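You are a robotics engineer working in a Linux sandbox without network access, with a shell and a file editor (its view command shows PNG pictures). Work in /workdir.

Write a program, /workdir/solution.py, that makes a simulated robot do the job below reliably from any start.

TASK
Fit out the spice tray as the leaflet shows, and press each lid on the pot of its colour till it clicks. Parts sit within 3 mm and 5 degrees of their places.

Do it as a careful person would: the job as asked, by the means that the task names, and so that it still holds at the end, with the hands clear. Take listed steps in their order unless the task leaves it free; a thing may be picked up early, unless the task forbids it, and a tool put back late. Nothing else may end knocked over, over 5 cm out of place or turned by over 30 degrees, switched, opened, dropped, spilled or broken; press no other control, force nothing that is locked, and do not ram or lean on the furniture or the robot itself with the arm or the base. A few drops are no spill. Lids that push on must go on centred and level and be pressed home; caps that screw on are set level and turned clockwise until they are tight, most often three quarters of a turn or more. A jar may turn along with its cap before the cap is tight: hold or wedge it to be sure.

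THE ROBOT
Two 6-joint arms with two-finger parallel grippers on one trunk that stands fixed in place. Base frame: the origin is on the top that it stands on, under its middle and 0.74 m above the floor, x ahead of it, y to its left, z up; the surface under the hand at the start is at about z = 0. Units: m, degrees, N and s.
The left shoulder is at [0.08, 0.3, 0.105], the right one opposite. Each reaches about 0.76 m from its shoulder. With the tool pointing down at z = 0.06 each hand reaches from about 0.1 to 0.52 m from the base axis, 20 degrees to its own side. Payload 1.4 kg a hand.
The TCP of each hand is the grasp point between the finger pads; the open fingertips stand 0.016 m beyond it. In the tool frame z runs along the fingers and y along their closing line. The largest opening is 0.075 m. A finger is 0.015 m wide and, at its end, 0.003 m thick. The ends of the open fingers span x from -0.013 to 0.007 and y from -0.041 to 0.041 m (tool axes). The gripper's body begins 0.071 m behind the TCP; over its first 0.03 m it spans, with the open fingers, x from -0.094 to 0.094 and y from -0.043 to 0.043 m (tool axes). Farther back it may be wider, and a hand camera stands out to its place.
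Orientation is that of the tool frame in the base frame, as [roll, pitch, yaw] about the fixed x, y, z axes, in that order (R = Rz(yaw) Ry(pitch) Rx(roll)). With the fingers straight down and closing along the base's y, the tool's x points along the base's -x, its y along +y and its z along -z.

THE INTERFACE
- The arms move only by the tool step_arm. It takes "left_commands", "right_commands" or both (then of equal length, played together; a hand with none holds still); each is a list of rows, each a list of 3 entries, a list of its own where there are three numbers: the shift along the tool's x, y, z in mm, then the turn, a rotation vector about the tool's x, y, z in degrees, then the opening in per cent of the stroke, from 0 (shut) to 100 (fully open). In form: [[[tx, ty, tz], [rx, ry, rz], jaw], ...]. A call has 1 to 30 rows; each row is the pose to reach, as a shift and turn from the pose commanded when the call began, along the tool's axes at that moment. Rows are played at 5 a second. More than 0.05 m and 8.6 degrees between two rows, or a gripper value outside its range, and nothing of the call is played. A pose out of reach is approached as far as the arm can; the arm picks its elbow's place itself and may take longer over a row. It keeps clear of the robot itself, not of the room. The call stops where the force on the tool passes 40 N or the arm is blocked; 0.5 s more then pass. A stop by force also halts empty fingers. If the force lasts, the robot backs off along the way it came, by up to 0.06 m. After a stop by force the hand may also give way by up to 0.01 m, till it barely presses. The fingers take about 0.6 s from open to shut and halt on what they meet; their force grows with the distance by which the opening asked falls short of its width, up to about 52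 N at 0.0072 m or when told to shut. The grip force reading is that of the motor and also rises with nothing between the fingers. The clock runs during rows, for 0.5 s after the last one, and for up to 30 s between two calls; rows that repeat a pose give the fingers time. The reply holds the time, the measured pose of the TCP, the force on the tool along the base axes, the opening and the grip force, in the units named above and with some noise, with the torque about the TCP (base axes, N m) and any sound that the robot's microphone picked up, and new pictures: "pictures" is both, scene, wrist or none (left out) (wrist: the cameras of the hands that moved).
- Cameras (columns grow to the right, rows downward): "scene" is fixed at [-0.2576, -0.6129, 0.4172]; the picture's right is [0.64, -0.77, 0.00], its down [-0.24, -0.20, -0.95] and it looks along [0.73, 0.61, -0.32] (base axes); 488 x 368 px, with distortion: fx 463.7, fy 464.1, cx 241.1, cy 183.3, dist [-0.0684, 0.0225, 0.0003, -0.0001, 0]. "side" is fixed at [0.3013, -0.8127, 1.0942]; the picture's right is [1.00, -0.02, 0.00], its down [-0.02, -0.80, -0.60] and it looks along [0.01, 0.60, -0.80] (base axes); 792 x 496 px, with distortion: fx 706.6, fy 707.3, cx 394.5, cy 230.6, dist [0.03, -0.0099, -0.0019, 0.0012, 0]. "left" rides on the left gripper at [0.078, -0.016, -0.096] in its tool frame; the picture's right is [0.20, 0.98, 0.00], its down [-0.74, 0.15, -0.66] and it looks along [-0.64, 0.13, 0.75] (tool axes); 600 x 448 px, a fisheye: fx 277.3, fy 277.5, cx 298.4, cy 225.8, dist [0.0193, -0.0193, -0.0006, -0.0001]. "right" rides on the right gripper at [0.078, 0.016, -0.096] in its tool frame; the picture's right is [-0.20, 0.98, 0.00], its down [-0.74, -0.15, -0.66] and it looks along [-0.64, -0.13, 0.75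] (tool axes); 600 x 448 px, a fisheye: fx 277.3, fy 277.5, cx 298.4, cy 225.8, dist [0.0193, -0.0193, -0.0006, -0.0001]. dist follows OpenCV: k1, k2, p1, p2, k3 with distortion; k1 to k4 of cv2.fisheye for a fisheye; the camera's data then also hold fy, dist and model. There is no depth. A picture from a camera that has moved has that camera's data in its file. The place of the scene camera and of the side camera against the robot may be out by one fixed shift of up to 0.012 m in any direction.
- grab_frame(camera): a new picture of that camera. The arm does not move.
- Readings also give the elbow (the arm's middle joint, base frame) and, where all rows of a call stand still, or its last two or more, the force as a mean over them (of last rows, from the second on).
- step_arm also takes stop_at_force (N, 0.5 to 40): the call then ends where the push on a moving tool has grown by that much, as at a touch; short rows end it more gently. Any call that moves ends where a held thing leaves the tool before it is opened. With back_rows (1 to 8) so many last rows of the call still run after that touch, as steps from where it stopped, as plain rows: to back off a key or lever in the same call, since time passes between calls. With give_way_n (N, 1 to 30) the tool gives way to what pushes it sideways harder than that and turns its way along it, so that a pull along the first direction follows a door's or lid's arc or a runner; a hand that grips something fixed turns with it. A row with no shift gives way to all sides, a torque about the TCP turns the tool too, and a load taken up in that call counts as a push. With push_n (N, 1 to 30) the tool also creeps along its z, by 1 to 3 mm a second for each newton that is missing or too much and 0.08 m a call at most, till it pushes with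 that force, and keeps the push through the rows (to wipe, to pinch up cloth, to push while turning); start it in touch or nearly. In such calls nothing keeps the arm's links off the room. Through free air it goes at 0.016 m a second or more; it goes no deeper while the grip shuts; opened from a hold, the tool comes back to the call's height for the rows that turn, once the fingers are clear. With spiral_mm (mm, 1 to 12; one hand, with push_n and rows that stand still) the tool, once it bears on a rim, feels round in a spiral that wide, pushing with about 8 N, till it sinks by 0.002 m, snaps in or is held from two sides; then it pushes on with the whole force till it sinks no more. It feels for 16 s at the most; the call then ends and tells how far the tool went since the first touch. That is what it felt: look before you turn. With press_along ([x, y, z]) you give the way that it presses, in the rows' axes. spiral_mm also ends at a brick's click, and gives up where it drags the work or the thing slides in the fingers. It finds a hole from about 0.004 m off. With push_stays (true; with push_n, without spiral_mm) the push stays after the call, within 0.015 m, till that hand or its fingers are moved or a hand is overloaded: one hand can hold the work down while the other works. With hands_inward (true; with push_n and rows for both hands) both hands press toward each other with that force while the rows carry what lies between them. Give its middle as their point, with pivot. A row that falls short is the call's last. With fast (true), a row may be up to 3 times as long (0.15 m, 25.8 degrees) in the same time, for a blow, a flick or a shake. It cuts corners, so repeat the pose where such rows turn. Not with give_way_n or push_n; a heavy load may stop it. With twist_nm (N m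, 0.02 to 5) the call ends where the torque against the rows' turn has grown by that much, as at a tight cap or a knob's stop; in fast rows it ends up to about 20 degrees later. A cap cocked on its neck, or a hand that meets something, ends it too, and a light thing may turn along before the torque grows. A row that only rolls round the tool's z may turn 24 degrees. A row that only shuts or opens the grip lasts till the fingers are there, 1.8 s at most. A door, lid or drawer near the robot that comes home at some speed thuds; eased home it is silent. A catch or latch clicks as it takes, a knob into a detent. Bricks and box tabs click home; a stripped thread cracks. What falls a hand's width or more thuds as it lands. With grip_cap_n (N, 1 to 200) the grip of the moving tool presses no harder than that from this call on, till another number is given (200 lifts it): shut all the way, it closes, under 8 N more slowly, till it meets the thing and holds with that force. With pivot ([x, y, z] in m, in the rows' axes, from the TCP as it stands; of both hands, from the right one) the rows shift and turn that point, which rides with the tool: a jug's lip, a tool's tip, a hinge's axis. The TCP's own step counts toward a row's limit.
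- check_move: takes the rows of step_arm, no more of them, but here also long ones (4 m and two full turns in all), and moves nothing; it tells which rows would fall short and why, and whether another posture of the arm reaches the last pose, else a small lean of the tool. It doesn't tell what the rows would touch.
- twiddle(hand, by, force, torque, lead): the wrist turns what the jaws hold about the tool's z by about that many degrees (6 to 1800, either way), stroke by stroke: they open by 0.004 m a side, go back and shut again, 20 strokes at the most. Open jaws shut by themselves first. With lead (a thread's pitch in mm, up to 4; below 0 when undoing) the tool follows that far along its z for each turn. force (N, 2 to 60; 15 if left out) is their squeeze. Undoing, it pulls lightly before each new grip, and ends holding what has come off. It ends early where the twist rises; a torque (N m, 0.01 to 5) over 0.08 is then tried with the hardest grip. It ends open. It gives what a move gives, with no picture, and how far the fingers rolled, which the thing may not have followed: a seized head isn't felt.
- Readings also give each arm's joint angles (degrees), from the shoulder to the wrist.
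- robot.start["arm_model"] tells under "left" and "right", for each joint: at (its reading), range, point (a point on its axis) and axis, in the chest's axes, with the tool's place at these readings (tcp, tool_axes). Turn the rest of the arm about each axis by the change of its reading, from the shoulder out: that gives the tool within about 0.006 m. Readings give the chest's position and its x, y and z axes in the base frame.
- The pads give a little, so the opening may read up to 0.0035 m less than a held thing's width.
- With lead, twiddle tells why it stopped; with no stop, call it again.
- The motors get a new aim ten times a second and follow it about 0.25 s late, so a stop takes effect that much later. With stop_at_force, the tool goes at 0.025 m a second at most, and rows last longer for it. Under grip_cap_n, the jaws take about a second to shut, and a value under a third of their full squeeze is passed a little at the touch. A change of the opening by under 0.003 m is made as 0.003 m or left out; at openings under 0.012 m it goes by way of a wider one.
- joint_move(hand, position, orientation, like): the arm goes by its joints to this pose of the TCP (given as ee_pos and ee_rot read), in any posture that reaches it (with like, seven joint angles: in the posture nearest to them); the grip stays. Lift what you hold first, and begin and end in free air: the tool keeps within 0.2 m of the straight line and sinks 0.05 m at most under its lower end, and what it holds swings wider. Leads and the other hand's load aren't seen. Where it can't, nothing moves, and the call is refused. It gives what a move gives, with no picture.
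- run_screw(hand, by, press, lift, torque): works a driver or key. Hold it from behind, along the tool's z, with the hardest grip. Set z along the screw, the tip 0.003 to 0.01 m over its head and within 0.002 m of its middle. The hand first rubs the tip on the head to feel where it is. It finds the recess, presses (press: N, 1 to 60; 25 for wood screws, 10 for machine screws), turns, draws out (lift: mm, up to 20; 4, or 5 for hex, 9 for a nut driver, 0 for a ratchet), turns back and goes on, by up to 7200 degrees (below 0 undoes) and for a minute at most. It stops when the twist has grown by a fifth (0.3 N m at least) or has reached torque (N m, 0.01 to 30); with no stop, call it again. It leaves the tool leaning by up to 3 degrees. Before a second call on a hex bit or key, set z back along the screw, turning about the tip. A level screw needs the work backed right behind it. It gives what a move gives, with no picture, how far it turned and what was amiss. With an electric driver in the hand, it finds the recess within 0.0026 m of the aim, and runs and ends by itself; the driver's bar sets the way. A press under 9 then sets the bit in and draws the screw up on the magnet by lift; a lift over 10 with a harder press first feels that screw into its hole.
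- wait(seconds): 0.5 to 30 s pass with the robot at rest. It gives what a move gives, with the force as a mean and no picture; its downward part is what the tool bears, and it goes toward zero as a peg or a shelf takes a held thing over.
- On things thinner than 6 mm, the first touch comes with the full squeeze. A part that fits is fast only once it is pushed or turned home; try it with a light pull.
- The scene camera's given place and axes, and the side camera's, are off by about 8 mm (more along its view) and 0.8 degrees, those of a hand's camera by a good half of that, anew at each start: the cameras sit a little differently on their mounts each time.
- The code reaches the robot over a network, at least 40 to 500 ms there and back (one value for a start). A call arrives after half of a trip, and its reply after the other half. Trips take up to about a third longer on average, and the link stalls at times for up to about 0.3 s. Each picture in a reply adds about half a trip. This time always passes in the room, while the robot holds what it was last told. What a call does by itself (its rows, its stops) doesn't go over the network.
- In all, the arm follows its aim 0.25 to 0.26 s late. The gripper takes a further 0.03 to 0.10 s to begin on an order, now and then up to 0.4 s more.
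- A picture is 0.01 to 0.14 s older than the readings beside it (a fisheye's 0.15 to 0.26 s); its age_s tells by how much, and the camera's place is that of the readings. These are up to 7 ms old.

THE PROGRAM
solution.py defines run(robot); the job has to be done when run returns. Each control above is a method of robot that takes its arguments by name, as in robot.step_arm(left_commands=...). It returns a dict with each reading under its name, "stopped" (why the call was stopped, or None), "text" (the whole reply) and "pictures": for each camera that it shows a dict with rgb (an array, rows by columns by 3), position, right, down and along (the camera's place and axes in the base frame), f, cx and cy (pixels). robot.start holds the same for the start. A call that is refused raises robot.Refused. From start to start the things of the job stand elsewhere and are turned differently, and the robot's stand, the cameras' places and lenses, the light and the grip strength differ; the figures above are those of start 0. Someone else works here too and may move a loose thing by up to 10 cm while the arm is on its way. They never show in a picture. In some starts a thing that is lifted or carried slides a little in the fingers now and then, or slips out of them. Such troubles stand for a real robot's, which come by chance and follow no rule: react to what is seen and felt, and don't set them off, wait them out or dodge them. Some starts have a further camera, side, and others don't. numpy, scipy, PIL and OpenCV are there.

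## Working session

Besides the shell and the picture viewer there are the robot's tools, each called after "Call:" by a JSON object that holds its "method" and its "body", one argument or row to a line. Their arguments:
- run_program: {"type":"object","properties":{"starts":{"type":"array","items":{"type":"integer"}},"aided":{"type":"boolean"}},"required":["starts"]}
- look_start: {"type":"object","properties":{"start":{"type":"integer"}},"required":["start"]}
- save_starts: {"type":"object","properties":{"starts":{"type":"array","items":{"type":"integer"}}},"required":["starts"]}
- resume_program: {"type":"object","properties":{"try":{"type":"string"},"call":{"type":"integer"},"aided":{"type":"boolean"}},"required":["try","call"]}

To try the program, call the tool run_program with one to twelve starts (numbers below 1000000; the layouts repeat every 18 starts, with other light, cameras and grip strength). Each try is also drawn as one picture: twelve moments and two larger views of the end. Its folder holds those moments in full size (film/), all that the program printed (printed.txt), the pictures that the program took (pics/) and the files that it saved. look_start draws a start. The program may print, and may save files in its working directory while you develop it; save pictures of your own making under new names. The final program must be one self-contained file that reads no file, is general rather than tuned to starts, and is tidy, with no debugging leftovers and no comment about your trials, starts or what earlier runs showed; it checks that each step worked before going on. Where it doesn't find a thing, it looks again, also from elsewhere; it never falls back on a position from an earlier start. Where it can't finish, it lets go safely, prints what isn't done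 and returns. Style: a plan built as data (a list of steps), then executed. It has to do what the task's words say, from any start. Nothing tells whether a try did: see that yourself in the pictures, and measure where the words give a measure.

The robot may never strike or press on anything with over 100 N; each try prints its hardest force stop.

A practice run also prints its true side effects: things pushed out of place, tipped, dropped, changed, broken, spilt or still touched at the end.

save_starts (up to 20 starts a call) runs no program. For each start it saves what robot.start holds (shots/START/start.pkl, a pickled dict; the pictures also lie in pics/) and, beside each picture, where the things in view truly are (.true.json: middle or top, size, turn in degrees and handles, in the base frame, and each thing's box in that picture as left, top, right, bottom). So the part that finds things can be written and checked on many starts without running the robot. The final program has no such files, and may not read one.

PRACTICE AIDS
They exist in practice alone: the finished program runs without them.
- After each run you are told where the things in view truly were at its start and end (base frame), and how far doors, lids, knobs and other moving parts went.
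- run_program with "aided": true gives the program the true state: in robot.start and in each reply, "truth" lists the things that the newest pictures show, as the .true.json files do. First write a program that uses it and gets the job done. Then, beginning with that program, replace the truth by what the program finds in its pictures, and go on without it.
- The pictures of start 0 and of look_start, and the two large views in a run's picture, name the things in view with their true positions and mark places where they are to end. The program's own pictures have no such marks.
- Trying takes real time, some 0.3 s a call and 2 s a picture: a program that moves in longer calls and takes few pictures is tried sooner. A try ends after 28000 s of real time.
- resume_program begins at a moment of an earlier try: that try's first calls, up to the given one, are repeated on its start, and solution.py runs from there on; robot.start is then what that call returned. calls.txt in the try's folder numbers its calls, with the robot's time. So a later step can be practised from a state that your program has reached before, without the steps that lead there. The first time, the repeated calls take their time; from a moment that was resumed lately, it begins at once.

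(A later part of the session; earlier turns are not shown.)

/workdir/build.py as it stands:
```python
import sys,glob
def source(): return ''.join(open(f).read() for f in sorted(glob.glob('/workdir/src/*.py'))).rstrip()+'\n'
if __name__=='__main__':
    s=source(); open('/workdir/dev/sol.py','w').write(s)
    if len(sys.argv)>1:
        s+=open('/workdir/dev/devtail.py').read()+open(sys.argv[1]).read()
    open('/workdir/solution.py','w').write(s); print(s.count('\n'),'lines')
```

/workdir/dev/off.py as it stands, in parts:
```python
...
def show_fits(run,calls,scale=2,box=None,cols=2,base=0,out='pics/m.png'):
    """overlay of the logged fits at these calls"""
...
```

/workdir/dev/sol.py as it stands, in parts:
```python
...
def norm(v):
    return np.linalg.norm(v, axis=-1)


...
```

View /workdir/runs/029_start55/film.png

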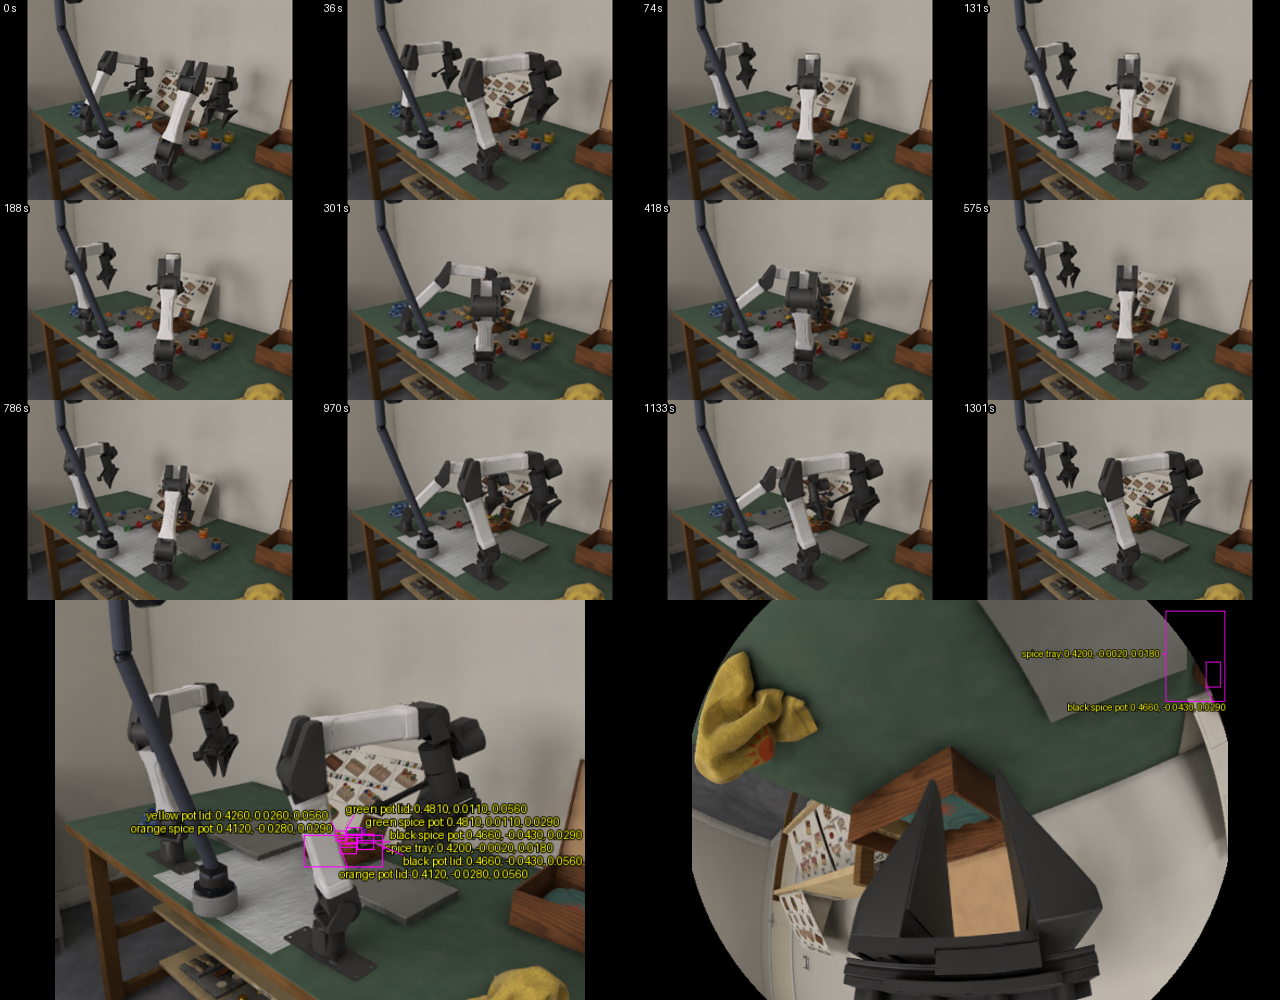

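```bash
cd /workdir && cat > dev/chk.py <<'E'
# usage: python dev/chk.py "48: 273 -36 -1  217 -6 272 -8 329 -8 216 -63 272 -64 328 -65" ...   (tray x y yaw; red yellow green blue orange black)
import sys, numpy as np
P=np.array([(-56,28),(0,28),(56,28),(-56,-28),(0,-28),(56,-28)])
for a in sys.argv[1:]:
    s,r=a.split(':'); v=np.array(r.split(),float); c,yaw,p=v[:2],np.radians(v[2]),v[3:].reshape(-1,2)
    R=np.array([[np.cos(yaw),-np.sin(yaw)],[np.sin(yaw),np.cos(yaw)]]); l=(p-c)@R
    sg=min((1,-1),key=lambda k:np.abs(l-k*P).sum()); e=np.linalg.norm(l-sg*P,axis=1)
    print(s,'sign',sg,'errors',e.round(1),'max %.1f'%e.max())
E
python dev/chk.py "48: 273 -36 -1  217 -6 272 -8 329 -8 216 -63 272 -64 328 -65" "52: 369 -115 12.6 308 -99 362 -88 417 -77 319 -153 373 -143 429 -130" "54: 349 -42 -90 376 15 375 -43 374 -98 320 15 320 -42 321 -96" "55: 420 -2 -15 374 40 426 26 481 11 357 -12 412 -28 466 -43"; for s in 48 52 54 55; do echo == $s; grep -n "SETBACK\|checkpoint" runs/029_start$s/dev.txt | sed 's/checkpoint //; s/^[0-9]*://' | tr '\n' ' '; echo; done
```

```text
48 sign 1 errors [1.1 1.5 1.1 0.5 0.5 0.5] max 1.5
52 sign 1 errors [0.9 0.9 1.6 2.1 2.2 0.8] max 2.2
54 sign 1 errors [1.4 2.2 3.  1.4 1.  2. ] max 3.0
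55 sign 1 errors [1.  1.6 0.6 3.  1.3 1. ] max 3.0
== 48
[16 t50] s0 [41 t126] s1 [42 t0] s2 [73 t187] s3 [74 t0] s4 [103 t243] s5 [104 t0] s6 [131 t294] s7 [148 t335] s8 [162 t365] s9 [176 t394] s10 [193 t432] s11 [207 t464] s12 [209 t473] SETBACK the green lid is not where it was [249 t548] s13 [299 t643] s14 [330 t699] s15 [358 t751] s16 [368 t778] SETBACK the orange pot is not seen in its place [375 t789] SETBACK the orange pot is not seen in its place [382 t800] SETBACK the orange pot is not seen in its place [419 t875] s17 [453 t951] s18 [455 t960] s19 [456 t964] s20 [457 t968] s21 [458 t972] s22 [459 t977] s23 [460 t980] s24 
== 52
[16 t55] s0 [24 t95] SETBACK there is no place from which to watch [30 t106] SETBACK there is no place from which to watch [36 t117] SETBACK there is no place from which to watch [73 t252] SETBACK the long divider is not in sight [103 t383] SETBACK the long divider is not in sight [135 t470] s1 [206 t649] SETBACK the long divider does not go fully down [212 t0] s2 [239 t721] s3 [240 t0] s4 [276 t813] s5 [285 t0] s6 [322 t908] s7 [342 t951] s8 [356 t986] s9 [370 t1018] s10 [385 t1053] s11 [399 t1090] s12 [423 t1145] s13 [453 t1204] s14 [478 t1264] s15 [497 t1318] s16 [517 t1373] s17 [547 t1455] s18 [549 t1464] s19 [550 t1469] s20 [551 t1473] SETBACK the red lid lies otherwise than it seemed [556 t1484] SETBACK the red lid is not where it was [574 t1521] SETBACK the red lid lies otherwise than it seemed [579 t1532] SETBACK the red lid is not where it was [609 t1589] s21 [610 t1592] s22 [625 t1623] s23 [626 t1627] s24 
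== 54
[16 t49] s0 [46 t137] s1 [55 t0] SETBACK the long divider is not seen in its grooves [61 t0] s2 [68 t186] SETBACK there is no place from which to watch [95 t241] s3 [96 t0] s4 [137 t337] s5 [206 t489] SETBACK the short divider does not go fully down [212 t0] s6 [236 t542] s7 [251 t572] s8 [276 t618] s9 [293 t648] s10 [313 t684] s11 [332 t722] s12 [369 t800] s13 [371 t809] SETBACK the yellow lid is not where it was [402 t876] s14 [421 t915] s15 [440 t957] s16 [458 t996] s17 [487 t1049] s18 [490 t1061] SETBACK the green lid is not where it was [496 t1076] SETBACK the green lid lies otherwise than it seemed [502 t1093] SETBACK the green lid is not where it was [507 t1106] SETBACK the green lid is not where it was [513 t1120] SETBACK the green lid is not where it was [539 t1163] s19 [540 t1167] s20 [542 t1176] s21 [544 t1184] s22 [545 t1188] s23 [547 t1196] s24 
== 55
[16 t48] SETBACK the sightings of the tray do not agree [36 t105] SETBACK the sightings of the tray do not agree [56 t163] SETBACK the sightings of the tray do not agree [76 t220] s0 [110 t319] s1 [123 t0] s2 [166 t424] s3 [167 t0] s4 [197 t485] s5 [198 t0] s6 [224 t548] s7 [251 t594] s8 [277 t689] SETBACK the red pot is not in sight [305 t755] s9 [327 t796] s10 [342 t823] s11 [374 t874] s12 [403 t935] s13 [454 t1017] s14 [485 t1084] s15 [526 t1156] s16 [570 t1225] s17 [591 t1266] s18 [592 t1268] s19 [593 t1270] s20 [594 t1275] s21 [596 t1285] s22 [597 t1288] s23 [599 t1296] s24 
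```

```bash
cd /workdir && awk '/checkpoint s18/,0' runs/029_start54/dev.txt | cut -c1-170 | head -120
```

```text
[487 t1049] checkpoint s18
[489 t1056] tray tray r moved [-0.  -0.9 -0.6  0.1  0.2  0.4] z -0.9 tilt 0.2 [0.87]
[489 t1056] placed green lid r moved [-2.2  1.7  0.   0.   0.  -0. ] z 43.1 tilt 0.2 [0.5]
[489 t1056] MISS green lid [-1.66 -2.16  0.  ] [-0.5  0.9 -0.6]
[489 t1056] confirm green lid r moved [-0.7 -0.7  1.9  1.9  4.1 -0.2] z 45.0 tilt 4.7 [0.49 0.3 ]
[490 t1061] confirm green lid r moved [ -3.5  -1.3   0.3   1.  -10.    0. ] z 45.3 tilt 6.4 [0.5  0.28]
[490 t1061] SETBACK the green lid is not where it was
[495 t1071] tray tray r moved [-0.2 -1.9 -0.1 -0.  -0.1  0.1] z -1.0 tilt 0.1 [0.89]
[495 t1071] placed green lid r moved [ 1.1 -0.  -0.   0.   0.  -0. ] z 43.0 tilt 0.1 [0.54]
[495 t1071] MISS green lid [-1.31 -2.54  0.  ] [ 1.3  0.2 -0.2]
[495 t1071] confirm green lid r moved [ 0.9 -0.6 -0.5  2.2  2.2 -0.1] z 42.6 tilt 3.1 [0.64 0.4 ]
[496 t1076] confirm green lid r moved [ -3.9   1.5  -0.1  -8.1 -10.2  -0.5] z 42.6 tilt 9.9 [0.54 0.33]
[496 t1076] SETBACK the green lid lies otherwise than it seemed
[501 t1089] tray tray r moved [-1.6  3.   0.6  0.1 -0.4  0.1] z -0.4 tilt 0.3 [0.85]
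[501 t1089] placed green lid r moved [0.7 0.8 0.  0.  0.  0. ] z 43.7 tilt 0.3 [0.67]
[501 t1089] MISS green lid [-1.83 -3.31  0.  ] [0.6 1.1 0. ]
[501 t1089] confirm green lid r moved [ 0.1 -0.3  0.4  1.   0.5  0. ] z 44.1 tilt 1.1 [0.69 0.36]
[502 t1093] confirm green lid r moved [ 0.1 -0.6  0.4 -1.7 -1.  -0. ] z 44.5 tilt 1.0 [0.66 0.28]
[502 t1093] SETBACK the green lid is not where it was
[507 t1106] tray tray r moved [ 2.1 -2.  -0.4 -0.1  0.6 -0.2] z -0.8 tilt 0.3 [0.81]
[507 t1106] placed green lid r moved [ 0.9  0.2 -0.  -0.   0.   0. ] z 43.1 tilt 0.3 [0.51]
[507 t1106] MISS green lid [-1.86 -2.39  0.  ] [-0.4 -0.1  1.3]
[507 t1106] confirm green lid r moved [-0.2  0.   0.3 -0.5  0.6  0. ] z 43.3 tilt 1.1 [0.54 0.3 ]
[507 t1106] SETBACK the green lid is not where it was
[512 t1116] tray tray r moved [-0.2  0.8  0.1 -0.1 -0.2  0. ] z -0.7 tilt 0.1 [0.81]
[512 t1116] placed green lid r moved [ 0.2 -0.1 -0.   0.   0.  -0. ] z 43.4 tilt 0.1 [0.52]
[512 t1116] MISS green lid [-1.72 -2.19  0.  ] [-0.5 -1.   0.2]
[512 t1116] confirm green lid r moved [ 0.6 -0.1 -0.4  1.3  2.2 -0.5] z 42.9 tilt 2.6 [0.5  0.31]
[513 t1120] confirm green lid r moved [-1.3 -0.9  1.8  1.3  4.2 -1.9] z 44.8 tilt 6.9 [0.48 0.3 ]
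[513 t1120] SETBACK the green lid is not where it was
[518 t1130] tray tray r moved [ 0.  -1.5 -0.2  0.   0.  -0. ] z -0.9 tilt 0.2 [0.85]
[518 t1130] placed green lid r moved [-0.6 -0.7 -0.   0.   0.  -0. ] z 43.1 tilt 0.2 [0.58]
[518 t1130] MISS green lid [-1.18 -2.56  0.  ] [-0.5  0.1 -0.7]
[518 t1130] confirm green lid r moved [ 1.5 -0.3 -0.9  0.1  2.9 -0.1] z 42.2 tilt 3.1 [0.63 0.39]
[519 t1135] confirm green lid r moved [-5.3  1.7  2.6 -2.7 -9.8 -0.4] z 44.8 tilt 7.3 [0.53 0.33]
[523 t1142] grasp miss [ 1.21 -0.01 -0.32 -0.03  0.36 -0.18] width 0.0143 52.3
[524 t1143] press 2 [ 1.3 -0.4  2.9] False [-0.75  0.13  0.49  0.08 -0.26  0.17]
[525 t1144] tray tray r moved [-0.8  1.6  0.3 -0.1  0.   0.2] z -0.6 tilt 0.2 [0.82]
[525 t1144] placed green lid r moved [ 2.2 -0.2  0.  -0.   0.  -0. ] z 43.5 tilt 0.2 [0.55]
[525 t1144] MISS green lid [-0.24 -2.66  0.  ] [-0.2 -0.2  2.8]
[530 t1150] press 2 [-0.1  0.2  2.1] False [ 0.51  0.14 -0.34 -0.07  0.39 -0.31]
[531 t1152] tray tray r moved [ 1.2 -1.1 -0.   0.  -0.1 -0.2] z -0.6 tilt 0.1 [0.82]
[531 t1152] placed green lid r moved [ 0.2 -0.1 -0.  -0.   0.  -0. ] z 43.4 tilt 0.1 [0.64]
[531 t1152] MISS green lid [-1.5  -1.55  0.  ] [ 0.4 -1.3  1.8]
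[535 t1157] press 2 [0.9 0.4 2.4] False [ 0.49 -0.17 -0.2   0.16  0.29 -0.21]
[536 t1159] tray tray r moved [ 0.  -0.1 -0.1  0.   0.1 -0.1] z -0.7 tilt 0.2 [0.79]
[536 t1159] placed green lid r moved [ 0.3 -0.2 -0.  -0.   0.   0. ] z 43.3 tilt 0.2 [0.56]
[536 t1159] MISS green lid [ 0.11 -0.38  0.  ] [0.1 0.4 2.3]
[539 t1163] tray tray r moved [-0.3 -0.1  0.1  0.2 -0.1  0.2] z -0.6 tilt 0.1 [0.9]
[539 t1163] placed green lid r moved [-1.1 -0.1  0.  -0.   0.   0. ] z 43.3 tilt 0.1 [0.54]
[539 t1163] MISS green lid [ 0.09 -1.08  0.  ] [ 0.  -0.6 -0.3]
[539 t1163] checkpoint s19
[540 t1167] tray tray r moved [-0.4  2.   0.8 -0.   0.1 -0. ] z 0.1 tilt 0.2 [0.87]
[540 t1167] placed yellow lid r moved [ 0.1 -0.1 -0.  -0.   0.   0. ] z 44.1 tilt 0.2 [0.53]
[540 t1167] MISS yellow lid [0.06 0.13 0.  ] [-1.4  0.1 -1. ]
[540 t1167] checkpoint s20
[542 t1176] tray tray l moved [ 1.1  2.4 -1.4 -0.2  0.2 -0.3] z -1.3 tilt 0.4 [0.91]
[542 t1176] placed red lid l moved [ 0.3  0.5  0.  -0.   0.   0. ] z 42.5 tilt 0.4 [0.58]
[542 t1176] MISS red lid [-0.54  0.26  0.  ] [-0.6  1.3 -0.9]
[542 t1176] checkpoint s21
[544 t1184] tray tray r moved [-1.8 -3.2  0.3  0.2  0.1  0.4] z -1.0 tilt 0.4 [0.87]
[544 t1184] placed black lid r moved [ 0.7  1.3 -0.   0.  -0.  -0. ] z 43.2 tilt 0.4 [0.61]
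[544 t1184] MISS black lid [-1.32  0.69  0.  ] [-1.  -0.6  0.8]
[544 t1184] checkpoint s22
[545 t1188] tray tray r moved [ 1.5  1.6  1.4  0.1 -0.2 -0.1] z 0.4 tilt 0.2 [0.86]
[545 t1188] placed orange lid r moved [-0.4  1.2  0.  -0.  -0.   0. ] z 44.5 tilt 0.2 [0.57]
[545 t1188] MISS orange lid [-1.19 -0.41  0.  ] [ 0.4 -0.5 -0.4]
[545 t1188] checkpoint s23
[547 t1196] tray tray l moved [ 0.4 -0.  -1.  -0.3 -0.1 -0.4] z -0.6 tilt 0.1 [0.86]
[547 t1196] placed blue lid l moved [ 0.3  0.3  0.   0.  -0.   0. ] z 43.3 tilt 0.1 [0.66]
[547 t1196] MISS blue lid [-0.35  0.25  0.  ] [-0.5  0.6 -1.1]
[547 t1196] checkpoint s24
```

```bash
cd /workdir && awk '/checkpoint s18/,0' runs/029_start55/dev.txt | cut -c1-170 | head -50; cat dev/off.py
```

```text
[591 t1266] checkpoint s18
[592 t1268] tray tray l moved [ 1.5  0.5 -3.   0.2  0.2  0.5] z -1.9 tilt 0.3 [0.9]
[592 t1268] placed green lid l moved [ 0.4  0.3 -0.   0.   0.   0. ] z 42.4 tilt 0.3 [0.56]
[592 t1268] MISS green lid [0.28 0.34 0.  ] [-0.8  0.9 -0.7]
[592 t1268] checkpoint s19
[593 t1270] tray tray l moved [-0.7  0.4  0.4  0.1 -0.2 -0.3] z -1.4 tilt 0.5 [0.8]
[593 t1270] placed yellow lid l moved [-0.6 -1.  -0.   0.   0.   0. ] z 42.8 tilt 0.5 [0.56]
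[593 t1270] MISS yellow lid [-0.3  -1.11  0.  ] [-0.3  0.4  0. ]
[593 t1270] checkpoint s20
[594 t1275] tray tray l moved [-0.3 -0.6  1.7  0.1 -0.1 -0.2] z 0.3 tilt 0.6 [0.85]
[594 t1275] placed red lid l moved [-0.4 -0.4  0.  -0.   0.  -0. ] z 44.2 tilt 0.6 [0.62]
[594 t1275] MISS red lid [-0.29 -0.53  0.  ] [-0.4  0.  -0.1]
[594 t1275] checkpoint s21
[596 t1285] tray tray r moved [ 0.9 -0.4  0.  -0.5  0.6 -0.2] z 0.3 tilt 0.1 [0.82]
[596 t1285] placed black lid r moved [ 0.3  0.5  0.   0.   0.  -0. ] z 44.3 tilt 0.1 [0.61]
[596 t1285] MISS black lid [0.2  0.62 0.  ] [-1.3 -0.5 -0.4]
[596 t1285] checkpoint s22
[597 t1288] tray tray r moved [-0.3  0.2  0.4  0.1 -0.2  0.2] z 0.7 tilt 0.1 [0.75]
[597 t1288] placed orange lid r moved [0.1 1.1 0.  0.  0.  0. ] z 44.7 tilt 0.1 [0.64]
[597 t1288] MISS orange lid [-0.16  1.12  0.  ] [-0.9 -0.3 -0.2]
[597 t1288] checkpoint s23
[599 t1296] tray tray l moved [ 0.6  0.9  0.4  0.  -0.4  0.3] z 1.2 tilt 0.5 [0.79]
[599 t1296] placed blue lid l moved [-1.2  1.1 -0.   0.   0.   0. ] z 44.6 tilt 0.5 [0.65]
[599 t1296] MISS blue lid [-1.44  0.76  0.  ] [-0.3 -0.3  0.6]
[599 t1296] checkpoint s24
"""offline helpers"""
import sys,os; sys.path[:0]=['/workdir','/workdir/dev']; os.chdir('/workdir')
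import build; _t='/tmp/sol%d.py'%os.getpid(); open(_t,'w').write(build.source()); os.replace(_t,'/tmp/sol.py'); sys.path.insert(0,'/tmp')
from sol import *
import sol
from tools import *
np.set_printoptions(precision=2,suppress=True,linewidth=180)
class Fake:
    def __init__(s,start): s.start=start
def setup(run,cal=True):
    L=plog(run); rb=Fake(L[0][2]); arms={h:Arm(rb,h) for h in ('left','right')}
    for h,a in arms.items():
        if cal and not calibrate_camera(a,rb.start['pictures'][h]): print('finger fit failed',run,h)
    return L,arms
def view_at(L,arms,i,h=None):
    r=L[i][2]; h=h or [k for k in r['pictures'] if k in arms][0]; arms[h].reply=r; return View(arms[h],r['pictures'][h])
def all_views(L,arms): return [view_at(L,arms,i,h) for i in range(1,len(L)) for h in arms if h in (L[i][2].get('pictures') or {})]
def make(t):
    n=t['name'].split()
    if n[-1]=='tray': th=make_tray()
    elif n[-1]=='divider': th=make_divider(t['name'])
    elif n[-1]=='pot': th=make_pot(n[0])
    elif n[-1]=='lid': th=make_lid(n[0])
    else: return None
    th.pose=shift(t['centre'])@turn(Z,t['yaw']*DEG)@shift(-th.middle); th.t=t; return th
def overlay(v,items,scale=2,box=None,g=.75):
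    a=(255*(np.clip(v.image,0,255)/255)**g).astype(np.uint8); x0,y0,x1,y1=box or (0,0,600,448)
    x0=max(0,x0);y0=max(0,y0)
    a=cv2.resize(a[y0:y1,x0:x1],None,fx=scale,fy=scale,interpolation=cv2.INTER_CUBIC)
    for th,pose in items:
        p,_,_=visible_edges(v,th,pose,[])
        for u in v.project(carry(inverse(v.pose)@pose,p)):
            c=(int(round((u[0]-x0+.5)*scale-.5)),int(round((u[1]-y0+.5)*scale-.5))); cv2.circle(a,c,1 if scale>2 else 0,(0,255,255),-1)
    return a
def around(v,th,pose,r=60):
    u=v.project(origin(inverse(v.pose)@pose@shift(th.middle))); u=np.clip(u,[r,r],[600-r,448-r]).astype(int); return (u[0]-r,u[1]-r,u[0]+r,u[1]+r)
def mmdeg(s): return np.r_[s[:3]/MM,s[3:]/DEG]
RUNS=['007_start%d'%s for s in (20,21,22,23,24,26,30,31,32,33,34,35)]
_g=sol.__dict__; exec(open('/workdir/dev/devtail.py').read(),_g)
restore=_g['restore']; md=_g['md']; overlay2=_g['overlay']
def fits(run):
    f=open(glob.glob(f'/workdir/runs/{run}*/fits.pk')[0],'rb'); L=[]
    while True:
        try: L.append(pickle.load(f))
        except Exception: return L
def thing_named(n):
    w=n.split(); return make_tray() if n=='tray' else make_divider(n) if w[-1]=='divider' else make_pot(w[0]) if w[-1]=='pot' else make_lid(w[0])
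def show_fits(run,calls,scale=2,box=None,cols=2,base=0,out='pics/m.png'):
    """overlay of the logged fits at these calls"""
    L=plog(run); F=fits(run); ims=[]
    ck=sorted(glob.glob(f'/workdir/runs/{run}*/ck_*'))
    bench=_g['_U'](open(ck[0],'rb')).load()[1][0]
    for n in calls:
        fs=[f for f in F if f[0]==n]; r=L[n-base][2]; side=[k for k in r['pictures'] if k in('left','right')][0]
        arm=[a for a in bench.arms if a.side==side][0]; arm.reply=r; arm.load=None; v=View(arm,r['pictures'][side]); items=[]
        for f in fs:
            th=thing_named(f[2]); th.pose=v.pose@inverse(f[4])@f[7]
            if f[1]=='load': arm.load=th
            items.append(th)
        im=overlay2(v,[(t,t.pose,[o for o in items if o is not t]) for t in items],scale,box)
        cv2.putText(im,str(n),(5,18),0,.6,(255,255,0),2); ims.append(im)
    mosaic(ims,cols,out)
def logged(run,base,sel=None):
    """(view, thing at logged pose in view's world, what, n) of logged fits"""
    L=plog(run); ck=sorted(glob.glob(f'/workdir/runs/{run}*/ck_*')); bench=_g['_U'](open(ck[0],'rb')).load()[1][0]; last=None
    for f in fits(run):
        if sel and not sel(f): continue
        if last!=f[0]:
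            i=f[0]-base; r=L[i][2]; arm=[a for a in bench.arms if a.side==f[3]][0]; arm.reply=r if 'clock' in r and f[3]+'_ee_pos' in r else L[i-1][2]; v=View(arm,r['pictures'][f[3]]); last=f[0]
        th=thing_named(f[2]); th.pose=v.pose@inverse(f[4])@f[7]; arm.load=th if f[1]=='load' else None
        yield v,th,f[1],f[0]
_g['LOG']=lambda *a: None
```

```bash
cd /workdir && cat src/b_shapes.py | sed -n 95,234p; cat src/c_vision.py
```

```text
            yield self.outer * spokes + height * Z, area * spokes
        radii = spaced(self.inner, self.outer, step)
        for radius in radii:
            spokes = self.circle(radius, step)
            area = 2 * np.pi * radius * (self.outer - self.inner) / len(spokes) / len(radii)
            for height, sign in ((self.bottom, -1), (self.top, 1)):
                yield radius * spokes + height * Z, sign * area * Z + 0 * spokes

    def distance(self, points):
        beyond = np.stack([norm(points[..., :2]) - self.outer,
                           np.maximum(self.bottom - points[..., 2], points[..., 2] - self.top)], -1)
        return norm(np.maximum(beyond, 0)) + np.minimum(beyond.max(-1), 0)


class Thing:
    """A rigid thing.  Its frame lies in the middle of its underside, with z up.

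    The solids show it as it is; the hull is a plainer form without hollows.
    """

    def __init__(self, kind, colour, solids, hull, step):
        self.kind, self.colour, self.solids, self.hull = kind, colour, solids, hull
        self.round = isinstance(hull[0], Tube)
        self.name = f"{colour} {kind}" if colour in COLOURS else kind
        self.step = step * MM
        self.pose, self.merit, self.placed = None, 0.0, False
        self.tried = []         # the tool's poses in earlier attempts to take it
        self.skin = []
        for solid in hull:
            points, normals = map(np.concatenate, zip(*solid.faces(2.5 * self.step)))
            bare = self.distance(points + 0.2 * MM * unit(normals)) > 0
            self.skin.append((solid.material, points[bare], normals[bare]))
        self.corners = np.concatenate([points for solid in hull
                                       for points, _ in solid.edges(Z, 2.5 * self.step)])
        self.middle = (self.corners.min(0) + self.corners.max(0)) / 2
        self.radius = norm(self.corners - self.middle).max()

    @property
    def centre(self):
        return origin(self.pose @ shift(self.middle))

    def distance(self, points):
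        return np.min([solid.distance(points) for solid in self.hull], 0)

    def lowest(self, poses):
        return carry(poses, self.corners)[..., 2].min(-1)

    def rested(self, poses, level):
        """The poses, raised or lowered till the thing rests on a level."""
        return shift(Z * (level - self.lowest(poses))[..., None]) @ poses

    def cast(self, eye, rays):
        """For rays in the thing's frame: the depth, the material and the kind of face met."""
        depths, faces = map(np.array, zip(*(solid.hit(eye, rays) for solid in self.solids)))
        first, each = depths.argmin(0), np.arange(len(rays))
        materials = np.array([MATERIALS.index(solid.material) for solid in self.solids])
        met = depths[first, each] < FAR
        return depths[first, each], np.where(met, materials[first], 0), faces[first, each] * met


# ---------------------------------------------------------------- the parts

FAR = 9.0
COLOURS = ("green", "yellow", "red", "black", "orange", "blue")
MATERIALS = ("unknown", "wood", "hollow", "tray", "contents", "paper", "board", "hand") + COLOURS
BOARD_TOP = 18 * MM
TRAY_FLOOR = 8 * MM
TRAY_TOP = 36 * MM
CELL_PITCH = 56 * MM
POT_HEIGHT = 42 * MM
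PLUG_DEPTH = 6 * MM


def make_tray():
    solids = [Block("tray", (-86, 86), (-58, 58), (1, 8.3))]
    hull = [Block("contents", (-82, 82), (-54, 54), (0, 36))]
    for s in (-1, 1):
        hull += [Block("tray", (-91, 91), (s * 54, s * 63), (0, 36)),
                 Block("tray", (s * 82, s * 91), (-54, 54), (0, 36))]
        solids += [Block("tray", (-91, 91), (s * 58, s * 63), (1, 36)),
                   Block("tray", (s * 86, s * 91), (-58, 58), (1, 36))]
        solids += [Block("tray", span, (s * 54, s * 58), (8, 36))
                   for span in ((-86, -30.3), (-25.7, 25.7), (30.3, 86))]
        solids += [Block("tray", (s * 82, s * 86), span, (8, 36))
                   for span in ((-54, -2.3), (2.3, 54))]
    return Thing("tray", "tray", solids, hull, 5)


def make_divider(kind):
    if kind == "long divider":
        half, whole, notched = 85.5, (0, 14), (14, 28)
        spans = ((-half, -30.3), (-25.7, 25.7), (30.3, half))
    else:
        half, whole, notched = 57.5, (14, 28), (0, 14)
        spans = ((-half, -2.3), (2.3, half))
    solids = [Block("wood", (-half, half), (-2, 2), whole)]
    solids += [Block("wood", span, (-2, 2), notched) for span in spans]
    return Thing(kind, "wood", solids, [Block("wood", (-half, half), (-2, 2), (0, 28))], 2.5)


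def make_pot(colour):
    rim = Tube("wood", (17.65, 21.8), (35, 42))
    solids = [rim, Tube(colour, (17.8, 21.8), (0.8, 35)), Tube(colour, (0, 17.8), (0.8, 2)),
              Tube("hollow", (17.64, 17.8), (2, 41.99)), Tube("hollow", (0, 17.8), (2, 4))]
    hull = [rim, Tube(colour, (0, 21.8), (0, 35)), Tube("hollow", (0, 17.65), (35, 42))]
    return Thing("pot", colour, solids, hull, 2.5)


def make_lid(colour):
    solids = [Tube("wood", (0, 17.3), (0, 6)), Tube(colour, (0, 22.1), (6, 9.6), blunt=True),
              Tube(colour, (0, 7.2), (9.6, 22.4), blunt=True)]
    return Thing("lid", colour, solids, solids, 2)


def make_board(depth):
    slab = [Block("board", (-depth / 2, depth / 2), (-121, 121), (0, 18))]
    return Thing("board", "board", slab, slab, 8)


def make_leaflet():
    sheet = [Block("paper", (-210, 210), (-3, 3), (0, 300))]
    return Thing("leaflet", "paper", sheet, sheet, 12)


def make_post(position, height):
    """The foot of an arm or of the trunk, with a column up to a height in mm."""
    column = [Tube("hand", (0, 55), (0, 100)), Tube("hand", (0, 30), (100, height))]
    post = Thing("post", "hand", column, column, 10)
    post.pose = shift(position)
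    return post


def make_plate(position):
    """The plate on which an arm stands."""
    slab = [Block("hand", (-42, 42), (-106, 106), (0, 10))]
    plate = Thing("plate", "hand", slab, slab, 10)
    plate.pose = shift(position)
    return plate


# ---------------------------------------------------------------- pictures

class View:
    """A picture of a hand's camera, with the state of the arm when it was taken."""

    def __init__(self, arm, picture):
        self.arm, self.joints, self.width = arm, arm.joints, arm.width
        self.correction = np.eye(4)
        self.focal = np.array([picture["f"], picture["fy"]])
        self.centre = np.array([picture["cx"], picture["cy"]])
        self.lens = np.r_[picture["dist"][::-1], 1]
        self.image = cv2.GaussianBlur(picture["rgb"].astype(np.float32), (0, 0), 0.6)
        self.image *= arm.balance
        self.masks = {held: self.open_to(held) for held in (False, True)}
        self.likeness = classify(self.image, self.masks[False])

    @property
    def tool(self):
        return self.arm.chain.forward(self.joints + self.arm.offsets)

    @property
    def pose(self):
        return self.correction @ self.tool @ self.arm.mount

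    def project(self, points):
        """The pixels of points that are given in the camera's frame."""
        aside = np.hypot(points[..., 0], points[..., 1]) + 1e-12
        angle = np.arctan2(aside, points[..., 2])
        bent = angle * np.polyval(self.lens, np.minimum(angle, 1.3) ** 2)
        return points[..., :2] * (bent / aside)[..., None] * self.focal + self.centre

    def rays(self, pixels):
        """The directions of pixels in the camera's frame."""
        offset = (pixels - self.centre) / self.focal
        angle = bent = norm(offset)[..., None]
        for _ in range(5):
            angle = bent / np.polyval(self.lens, np.minimum(angle, 1.3) ** 2)
        return np.concatenate([unit(offset) * np.sin(angle), np.cos(angle)], -1)

    def cover(self, mask, points, grow=0):
        """Clear the patch of a mask that points in the camera's frame span."""
        if len(points):
            outline = cv2.convexHull(self.project(points).round().astype(np.int32))
            cv2.fillConvexPoly(mask, outline, 0)
            cv2.polylines(mask, [outline], True, 0, 1 + 2 * grow)

    def open_to(self, held=False):
        """1 where the hand does not hide the room (or a thing that it holds), else 0."""
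        mask = np.zeros(self.image.shape[:2], np.float32)
        cv2.circle(mask, tuple(self.centre.round().astype(int)), IMAGE_RADIUS, 1, -1)
        mask[[0, -1]] = mask[:, [0, -1]] = 0
        for part in hand_screens(self.arm.side, self.width, held):
            self.cover(mask, carry(inverse(self.arm.mount), part), 2)
        return mask


IMAGE_RADIUS = 282


def sample(image, pixels):
    """An image's values at pixels; 0 outside it."""
    flat = pixels.reshape(-1, pixels.shape[-2], 2).astype(np.float32)
    values = cv2.remap(image, flat[..., 0], flat[..., 1], cv2.INTER_LINEAR)
    return values.reshape(pixels.shape[:-1] + image.shape[2:])


# How each material looks.  Glow grows with saturation and brightness; tint is saturation
# without the noise of dark pixels; shade is brightness, without highlights, against that around.
LOOKS = {
    "wood": dict(hue=(29, 48), saturation=(0.28, 0.58), brightness=(0.27, 9)),
    "hollow": dict(hue=(28.5, 42), saturation=(0.44, 9), brightness=(-1, 0.38)),
    "tray": dict(hue=(16, 28.5), saturation=(0.42, 9), glow=(-1, 0.96)),
    "contents": dict(hue=(-15, 58), saturation=(0.28, 9)),
    "paper": dict(saturation=(-1, 0.17), brightness=(0.5, 9)),
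    "board": dict(saturation=(-1, 0.12), brightness=(0.17, 0.47)),
    "green": dict(hue=(105, 150), saturation=(0.31, 9)),
    "yellow": dict(hue=(39, 58), saturation=(0.52, 9), glow=(0.85, 9)),
    "red": dict(hue=(-15, 12), saturation=(0.3, 9)),
    "black": dict(tint=(-1, 0.15), shade=(-1, 0.64)),
    "orange": dict(hue=(12, 30), saturation=(0.4, 9), glow=(0.92, 9)),
    "blue": dict(hue=(200, 240), saturation=(0.3, 9))}
SOFTNESS = dict(hue=5, saturation=0.1, brightness=0.12, glow=0.12, tint=0.08, shade=0.25)


def classify(image, mask):
    """For each material, how much each pixel looks like it, from 0 to 1."""
    hue, saturation, value = cv2.split(cv2.cvtColor(image / 255, cv2.COLOR_RGB2HSV))
    around = cv2.blur(value * mask, (141, 141)) / (cv2.blur(mask, (141, 141)) + 1e-6)
    traits = dict(hue=(hue + 60) % 360 - 60, saturation=saturation, brightness=value,
                  glow=saturation + 0.6 * value, tint=saturation * value / (value + 0.05),
                  shade=cv2.morphologyEx(value, cv2.MORPH_OPEN, np.ones((5, 5))) / (around + 1e-6))
    return {material: np.prod([
        np.clip(0.5 + np.minimum(traits[name] - low, high - traits[name]) / SOFTNESS[name], 0, 1)
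        for name, (low, high) in look.items()], 0) for material, look in LOOKS.items()}


# ---------------------------------------------------------------- fitting models to pictures

def pixel_normals(view, local, points, tangents):
    """The pixels of edge points, and the directions across the edges there."""
    pixels = view.project(carry(local, points))
    ahead = unit(view.project(carry(local, points + 0.1 * MM * tangents)) - pixels)
    return pixels, ahead[:, ::-1] * [1, -1]


def hidden(view, rays, depths, others, motion):
    """Which points (rays in the camera's frame, and depths) lie behind other things.

    The things in the tray are taken along by a motion.
    """
    behind = np.zeros(len(rays), bool)
    for other in others:
        camera = inverse(motion @ other.pose if other.placed else other.pose) @ view.pose
        towards, turned = other.middle - origin(camera), rotate(camera, rays)
        near = norm(np.cross(turned, towards)) < other.radius
        if near.any():
            behind[near] |= other.cast(origin(camera), turned[near])[0] < depths[near] - MM
    return behind


def visible_edges(view, thing, pose, others):
    """Points on the edges that a view shows clearly, their directions and the two materials."""
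    local = inverse(view.pose) @ pose
    eye = origin(inverse(local))
    points, tangents = map(np.concatenate, zip(*(
        edge for solid in thing.solids for edge in solid.edges(eye, thing.step))))
    pixels, across = pixel_normals(view, local, points, tangents)
    probes = view.rays(pixels + np.array([-1.5, -0.04, 0.04, 1.5])[:, None, None] * across)
    depth, material, face = (values.reshape(4, -1) for values in
                             thing.cast(eye, probes.reshape(-1, 3) @ local[:3, :3]))
    surface, distance = 3 * material + face, norm(points - eye)
    keep = ((abs(depth[1:3].min(0) - distance) < 2 * MM)
            & ((surface[1] != surface[2]) | (abs(depth[1] - depth[2]) > 3 * MM))
            & (surface[0] == surface[1]) & (surface[2] == surface[3])
            & (sample(view.masks[thing is view.arm.load], pixels) > 0.9))
    if thing.colour == "wood":
        keep &= material[1] != material[2]      # a divider's edges are rounded: only its outline is sharp
    motion = pose @ inverse(thing.pose) if thing.kind == "tray" and thing.pose is not None else np.eye(4)
    keep[keep] = ~hidden(view, probes[1, keep], distance[keep], others, motion)
    return points[keep], tangents[keep], material[1:3, keep]


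def seek_edges(view, pixels, across, sides, span):
    """How far from each pixel its edge lies, and how clear it is.

    Over a wide span the edge is where the expected materials meet, over a narrow one
    where the colour changes most.
    """
    offsets = np.arange(-span - 2, span + 2.1, 0.5)
    lines = pixels[:, None] + offsets[:, None] * across[:, None]
    if span > 3:
        profile = sum(sample(view.likeness[MATERIALS[m]], lines)
                      * (1.0 * (sides[1] == m) - (sides[0] == m))[:, None]
                      for m in set(sides.ravel()) - {0}) + 0 * lines[..., 0]
        strength = sum(np.roll(profile, -k, 1) - np.roll(profile, k, 1) for k in (2, 4)) / 1.5
    else:
        sideways = (across[:, ::-1] * [1, -1])[:, None]
        profile = sum(sample(view.image, lines + k * sideways) for k in (-1, 0, 1)) / 3
        strength = (norm(np.roll(profile, -1, 1) - np.roll(profile, 1, 1))
                    / (norm(profile) + 100) - 0.012) / 0.04
    best = 4 + (strength * np.exp(-0.5 * (offsets / span) ** 2))[:, 4:-4].argmax(1)
    before, peak, after = (strength[np.arange(len(best)), best + k] for k in (-1, 0, 1))
    refined = np.clip((after - before) / np.maximum(2 * peak - before - after, 1e-6), -2, 2)
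    return offsets[best] + refined / 4, np.clip(peak, 0, 1)


def fit_edges(views, edges_of, pose, anchor, spread, spans):
    """Move a pose till its edges lie on those in the views.

    The spread tells how far the pose may be out along and about the anchor's axes.
    Returns the pose and the share of its edges that the views bear out.
    """
    step, stiffness = np.zeros(6), np.diag(np.array(spread) ** -2.0)
    for span in spans:
        poses = np.array([anchor @ from_step(step + nudge) @ inverse(anchor) @ pose
                          for nudge in 1e-4 * np.eye(7, 6, -1)])
        found = []
        for view in views:
            local = inverse(view.pose) @ poses
            points, tangents, sides = edges_of(view, poses[0])
            if len(points):
                pixels, across = pixel_normals(view, local[0], points, tangents)
                slopes = dot(view.project(carry(local[1:], points)) - pixels, across).T / 1e-4
                found.append((slopes, *seek_edges(view, pixels, across, sides, span)))
        if sum(len(part[0]) for part in found) < 20:
            return pose, 0.0
        slopes, gaps, clarity = map(np.concatenate, zip(*found))
        change = np.zeros(6)
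        for width in span * np.array([1, 0.6, 0.4, 0.3, 0.2, 0.2, 0.2, 0.2]):
            weights = clarity / (1 + ((gaps - slopes @ change) / width) ** 2) / (span / 2) ** 2
            change = np.linalg.solve(slopes.T * weights @ slopes + stiffness,
                                     slopes.T * weights @ gaps - stiffness @ step)
        step += change
    support = np.mean(clarity * (abs(gaps - slopes @ change) < 0.4 * span))
    return anchor @ from_step(step) @ inverse(anchor) @ pose, support


def fit(views, thing, pose, spread, others, spans, axes=np.eye(4)):
    """Fit a thing to views; the spread is in mm and degrees, along and about the given axes."""
    anchor = frame(axes[:3, :3], origin(pose @ shift(thing.middle)))
    return fit_edges(views, lambda view, now: visible_edges(view, thing, now, others), pose,
                     anchor, np.array(spread) * np.repeat([MM, DEG], 3), spans)


def refit(views, thing, guesses, spread, others, axes=np.eye(4)):
    """Fit a thing to close views from guess after guess, till two fits agree on a good pose."""
    fits = []
    for guess in guesses:
        fits += [fit(views, thing, guess, spread, others, spans, axes)
                 for spans in ((12, 7, 4, 3, 2, 2), (3, 3, 3, 2, 2))]
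        fits.sort(key=score_of, reverse=True)
        (best, support), (rival, _) = fits[:2]
        if support > 0.7 and norm(origin(best - rival)) < MM:
            break
    return fits[0]


def scattered(pose, radius):
    """A pose, and a ring of poses round it."""
    return shift(np.r_[[0 * Z], radius * Tube.circle(1, 1)]) @ pose
```

```bash
cd /workdir && python -c "
import sys; sys.path.insert(0,'dev')
from off import *
show_fits('029_start54',[513,519,540,544],3,(170,90,430,300),2)
"
```

```text
(no output)
```

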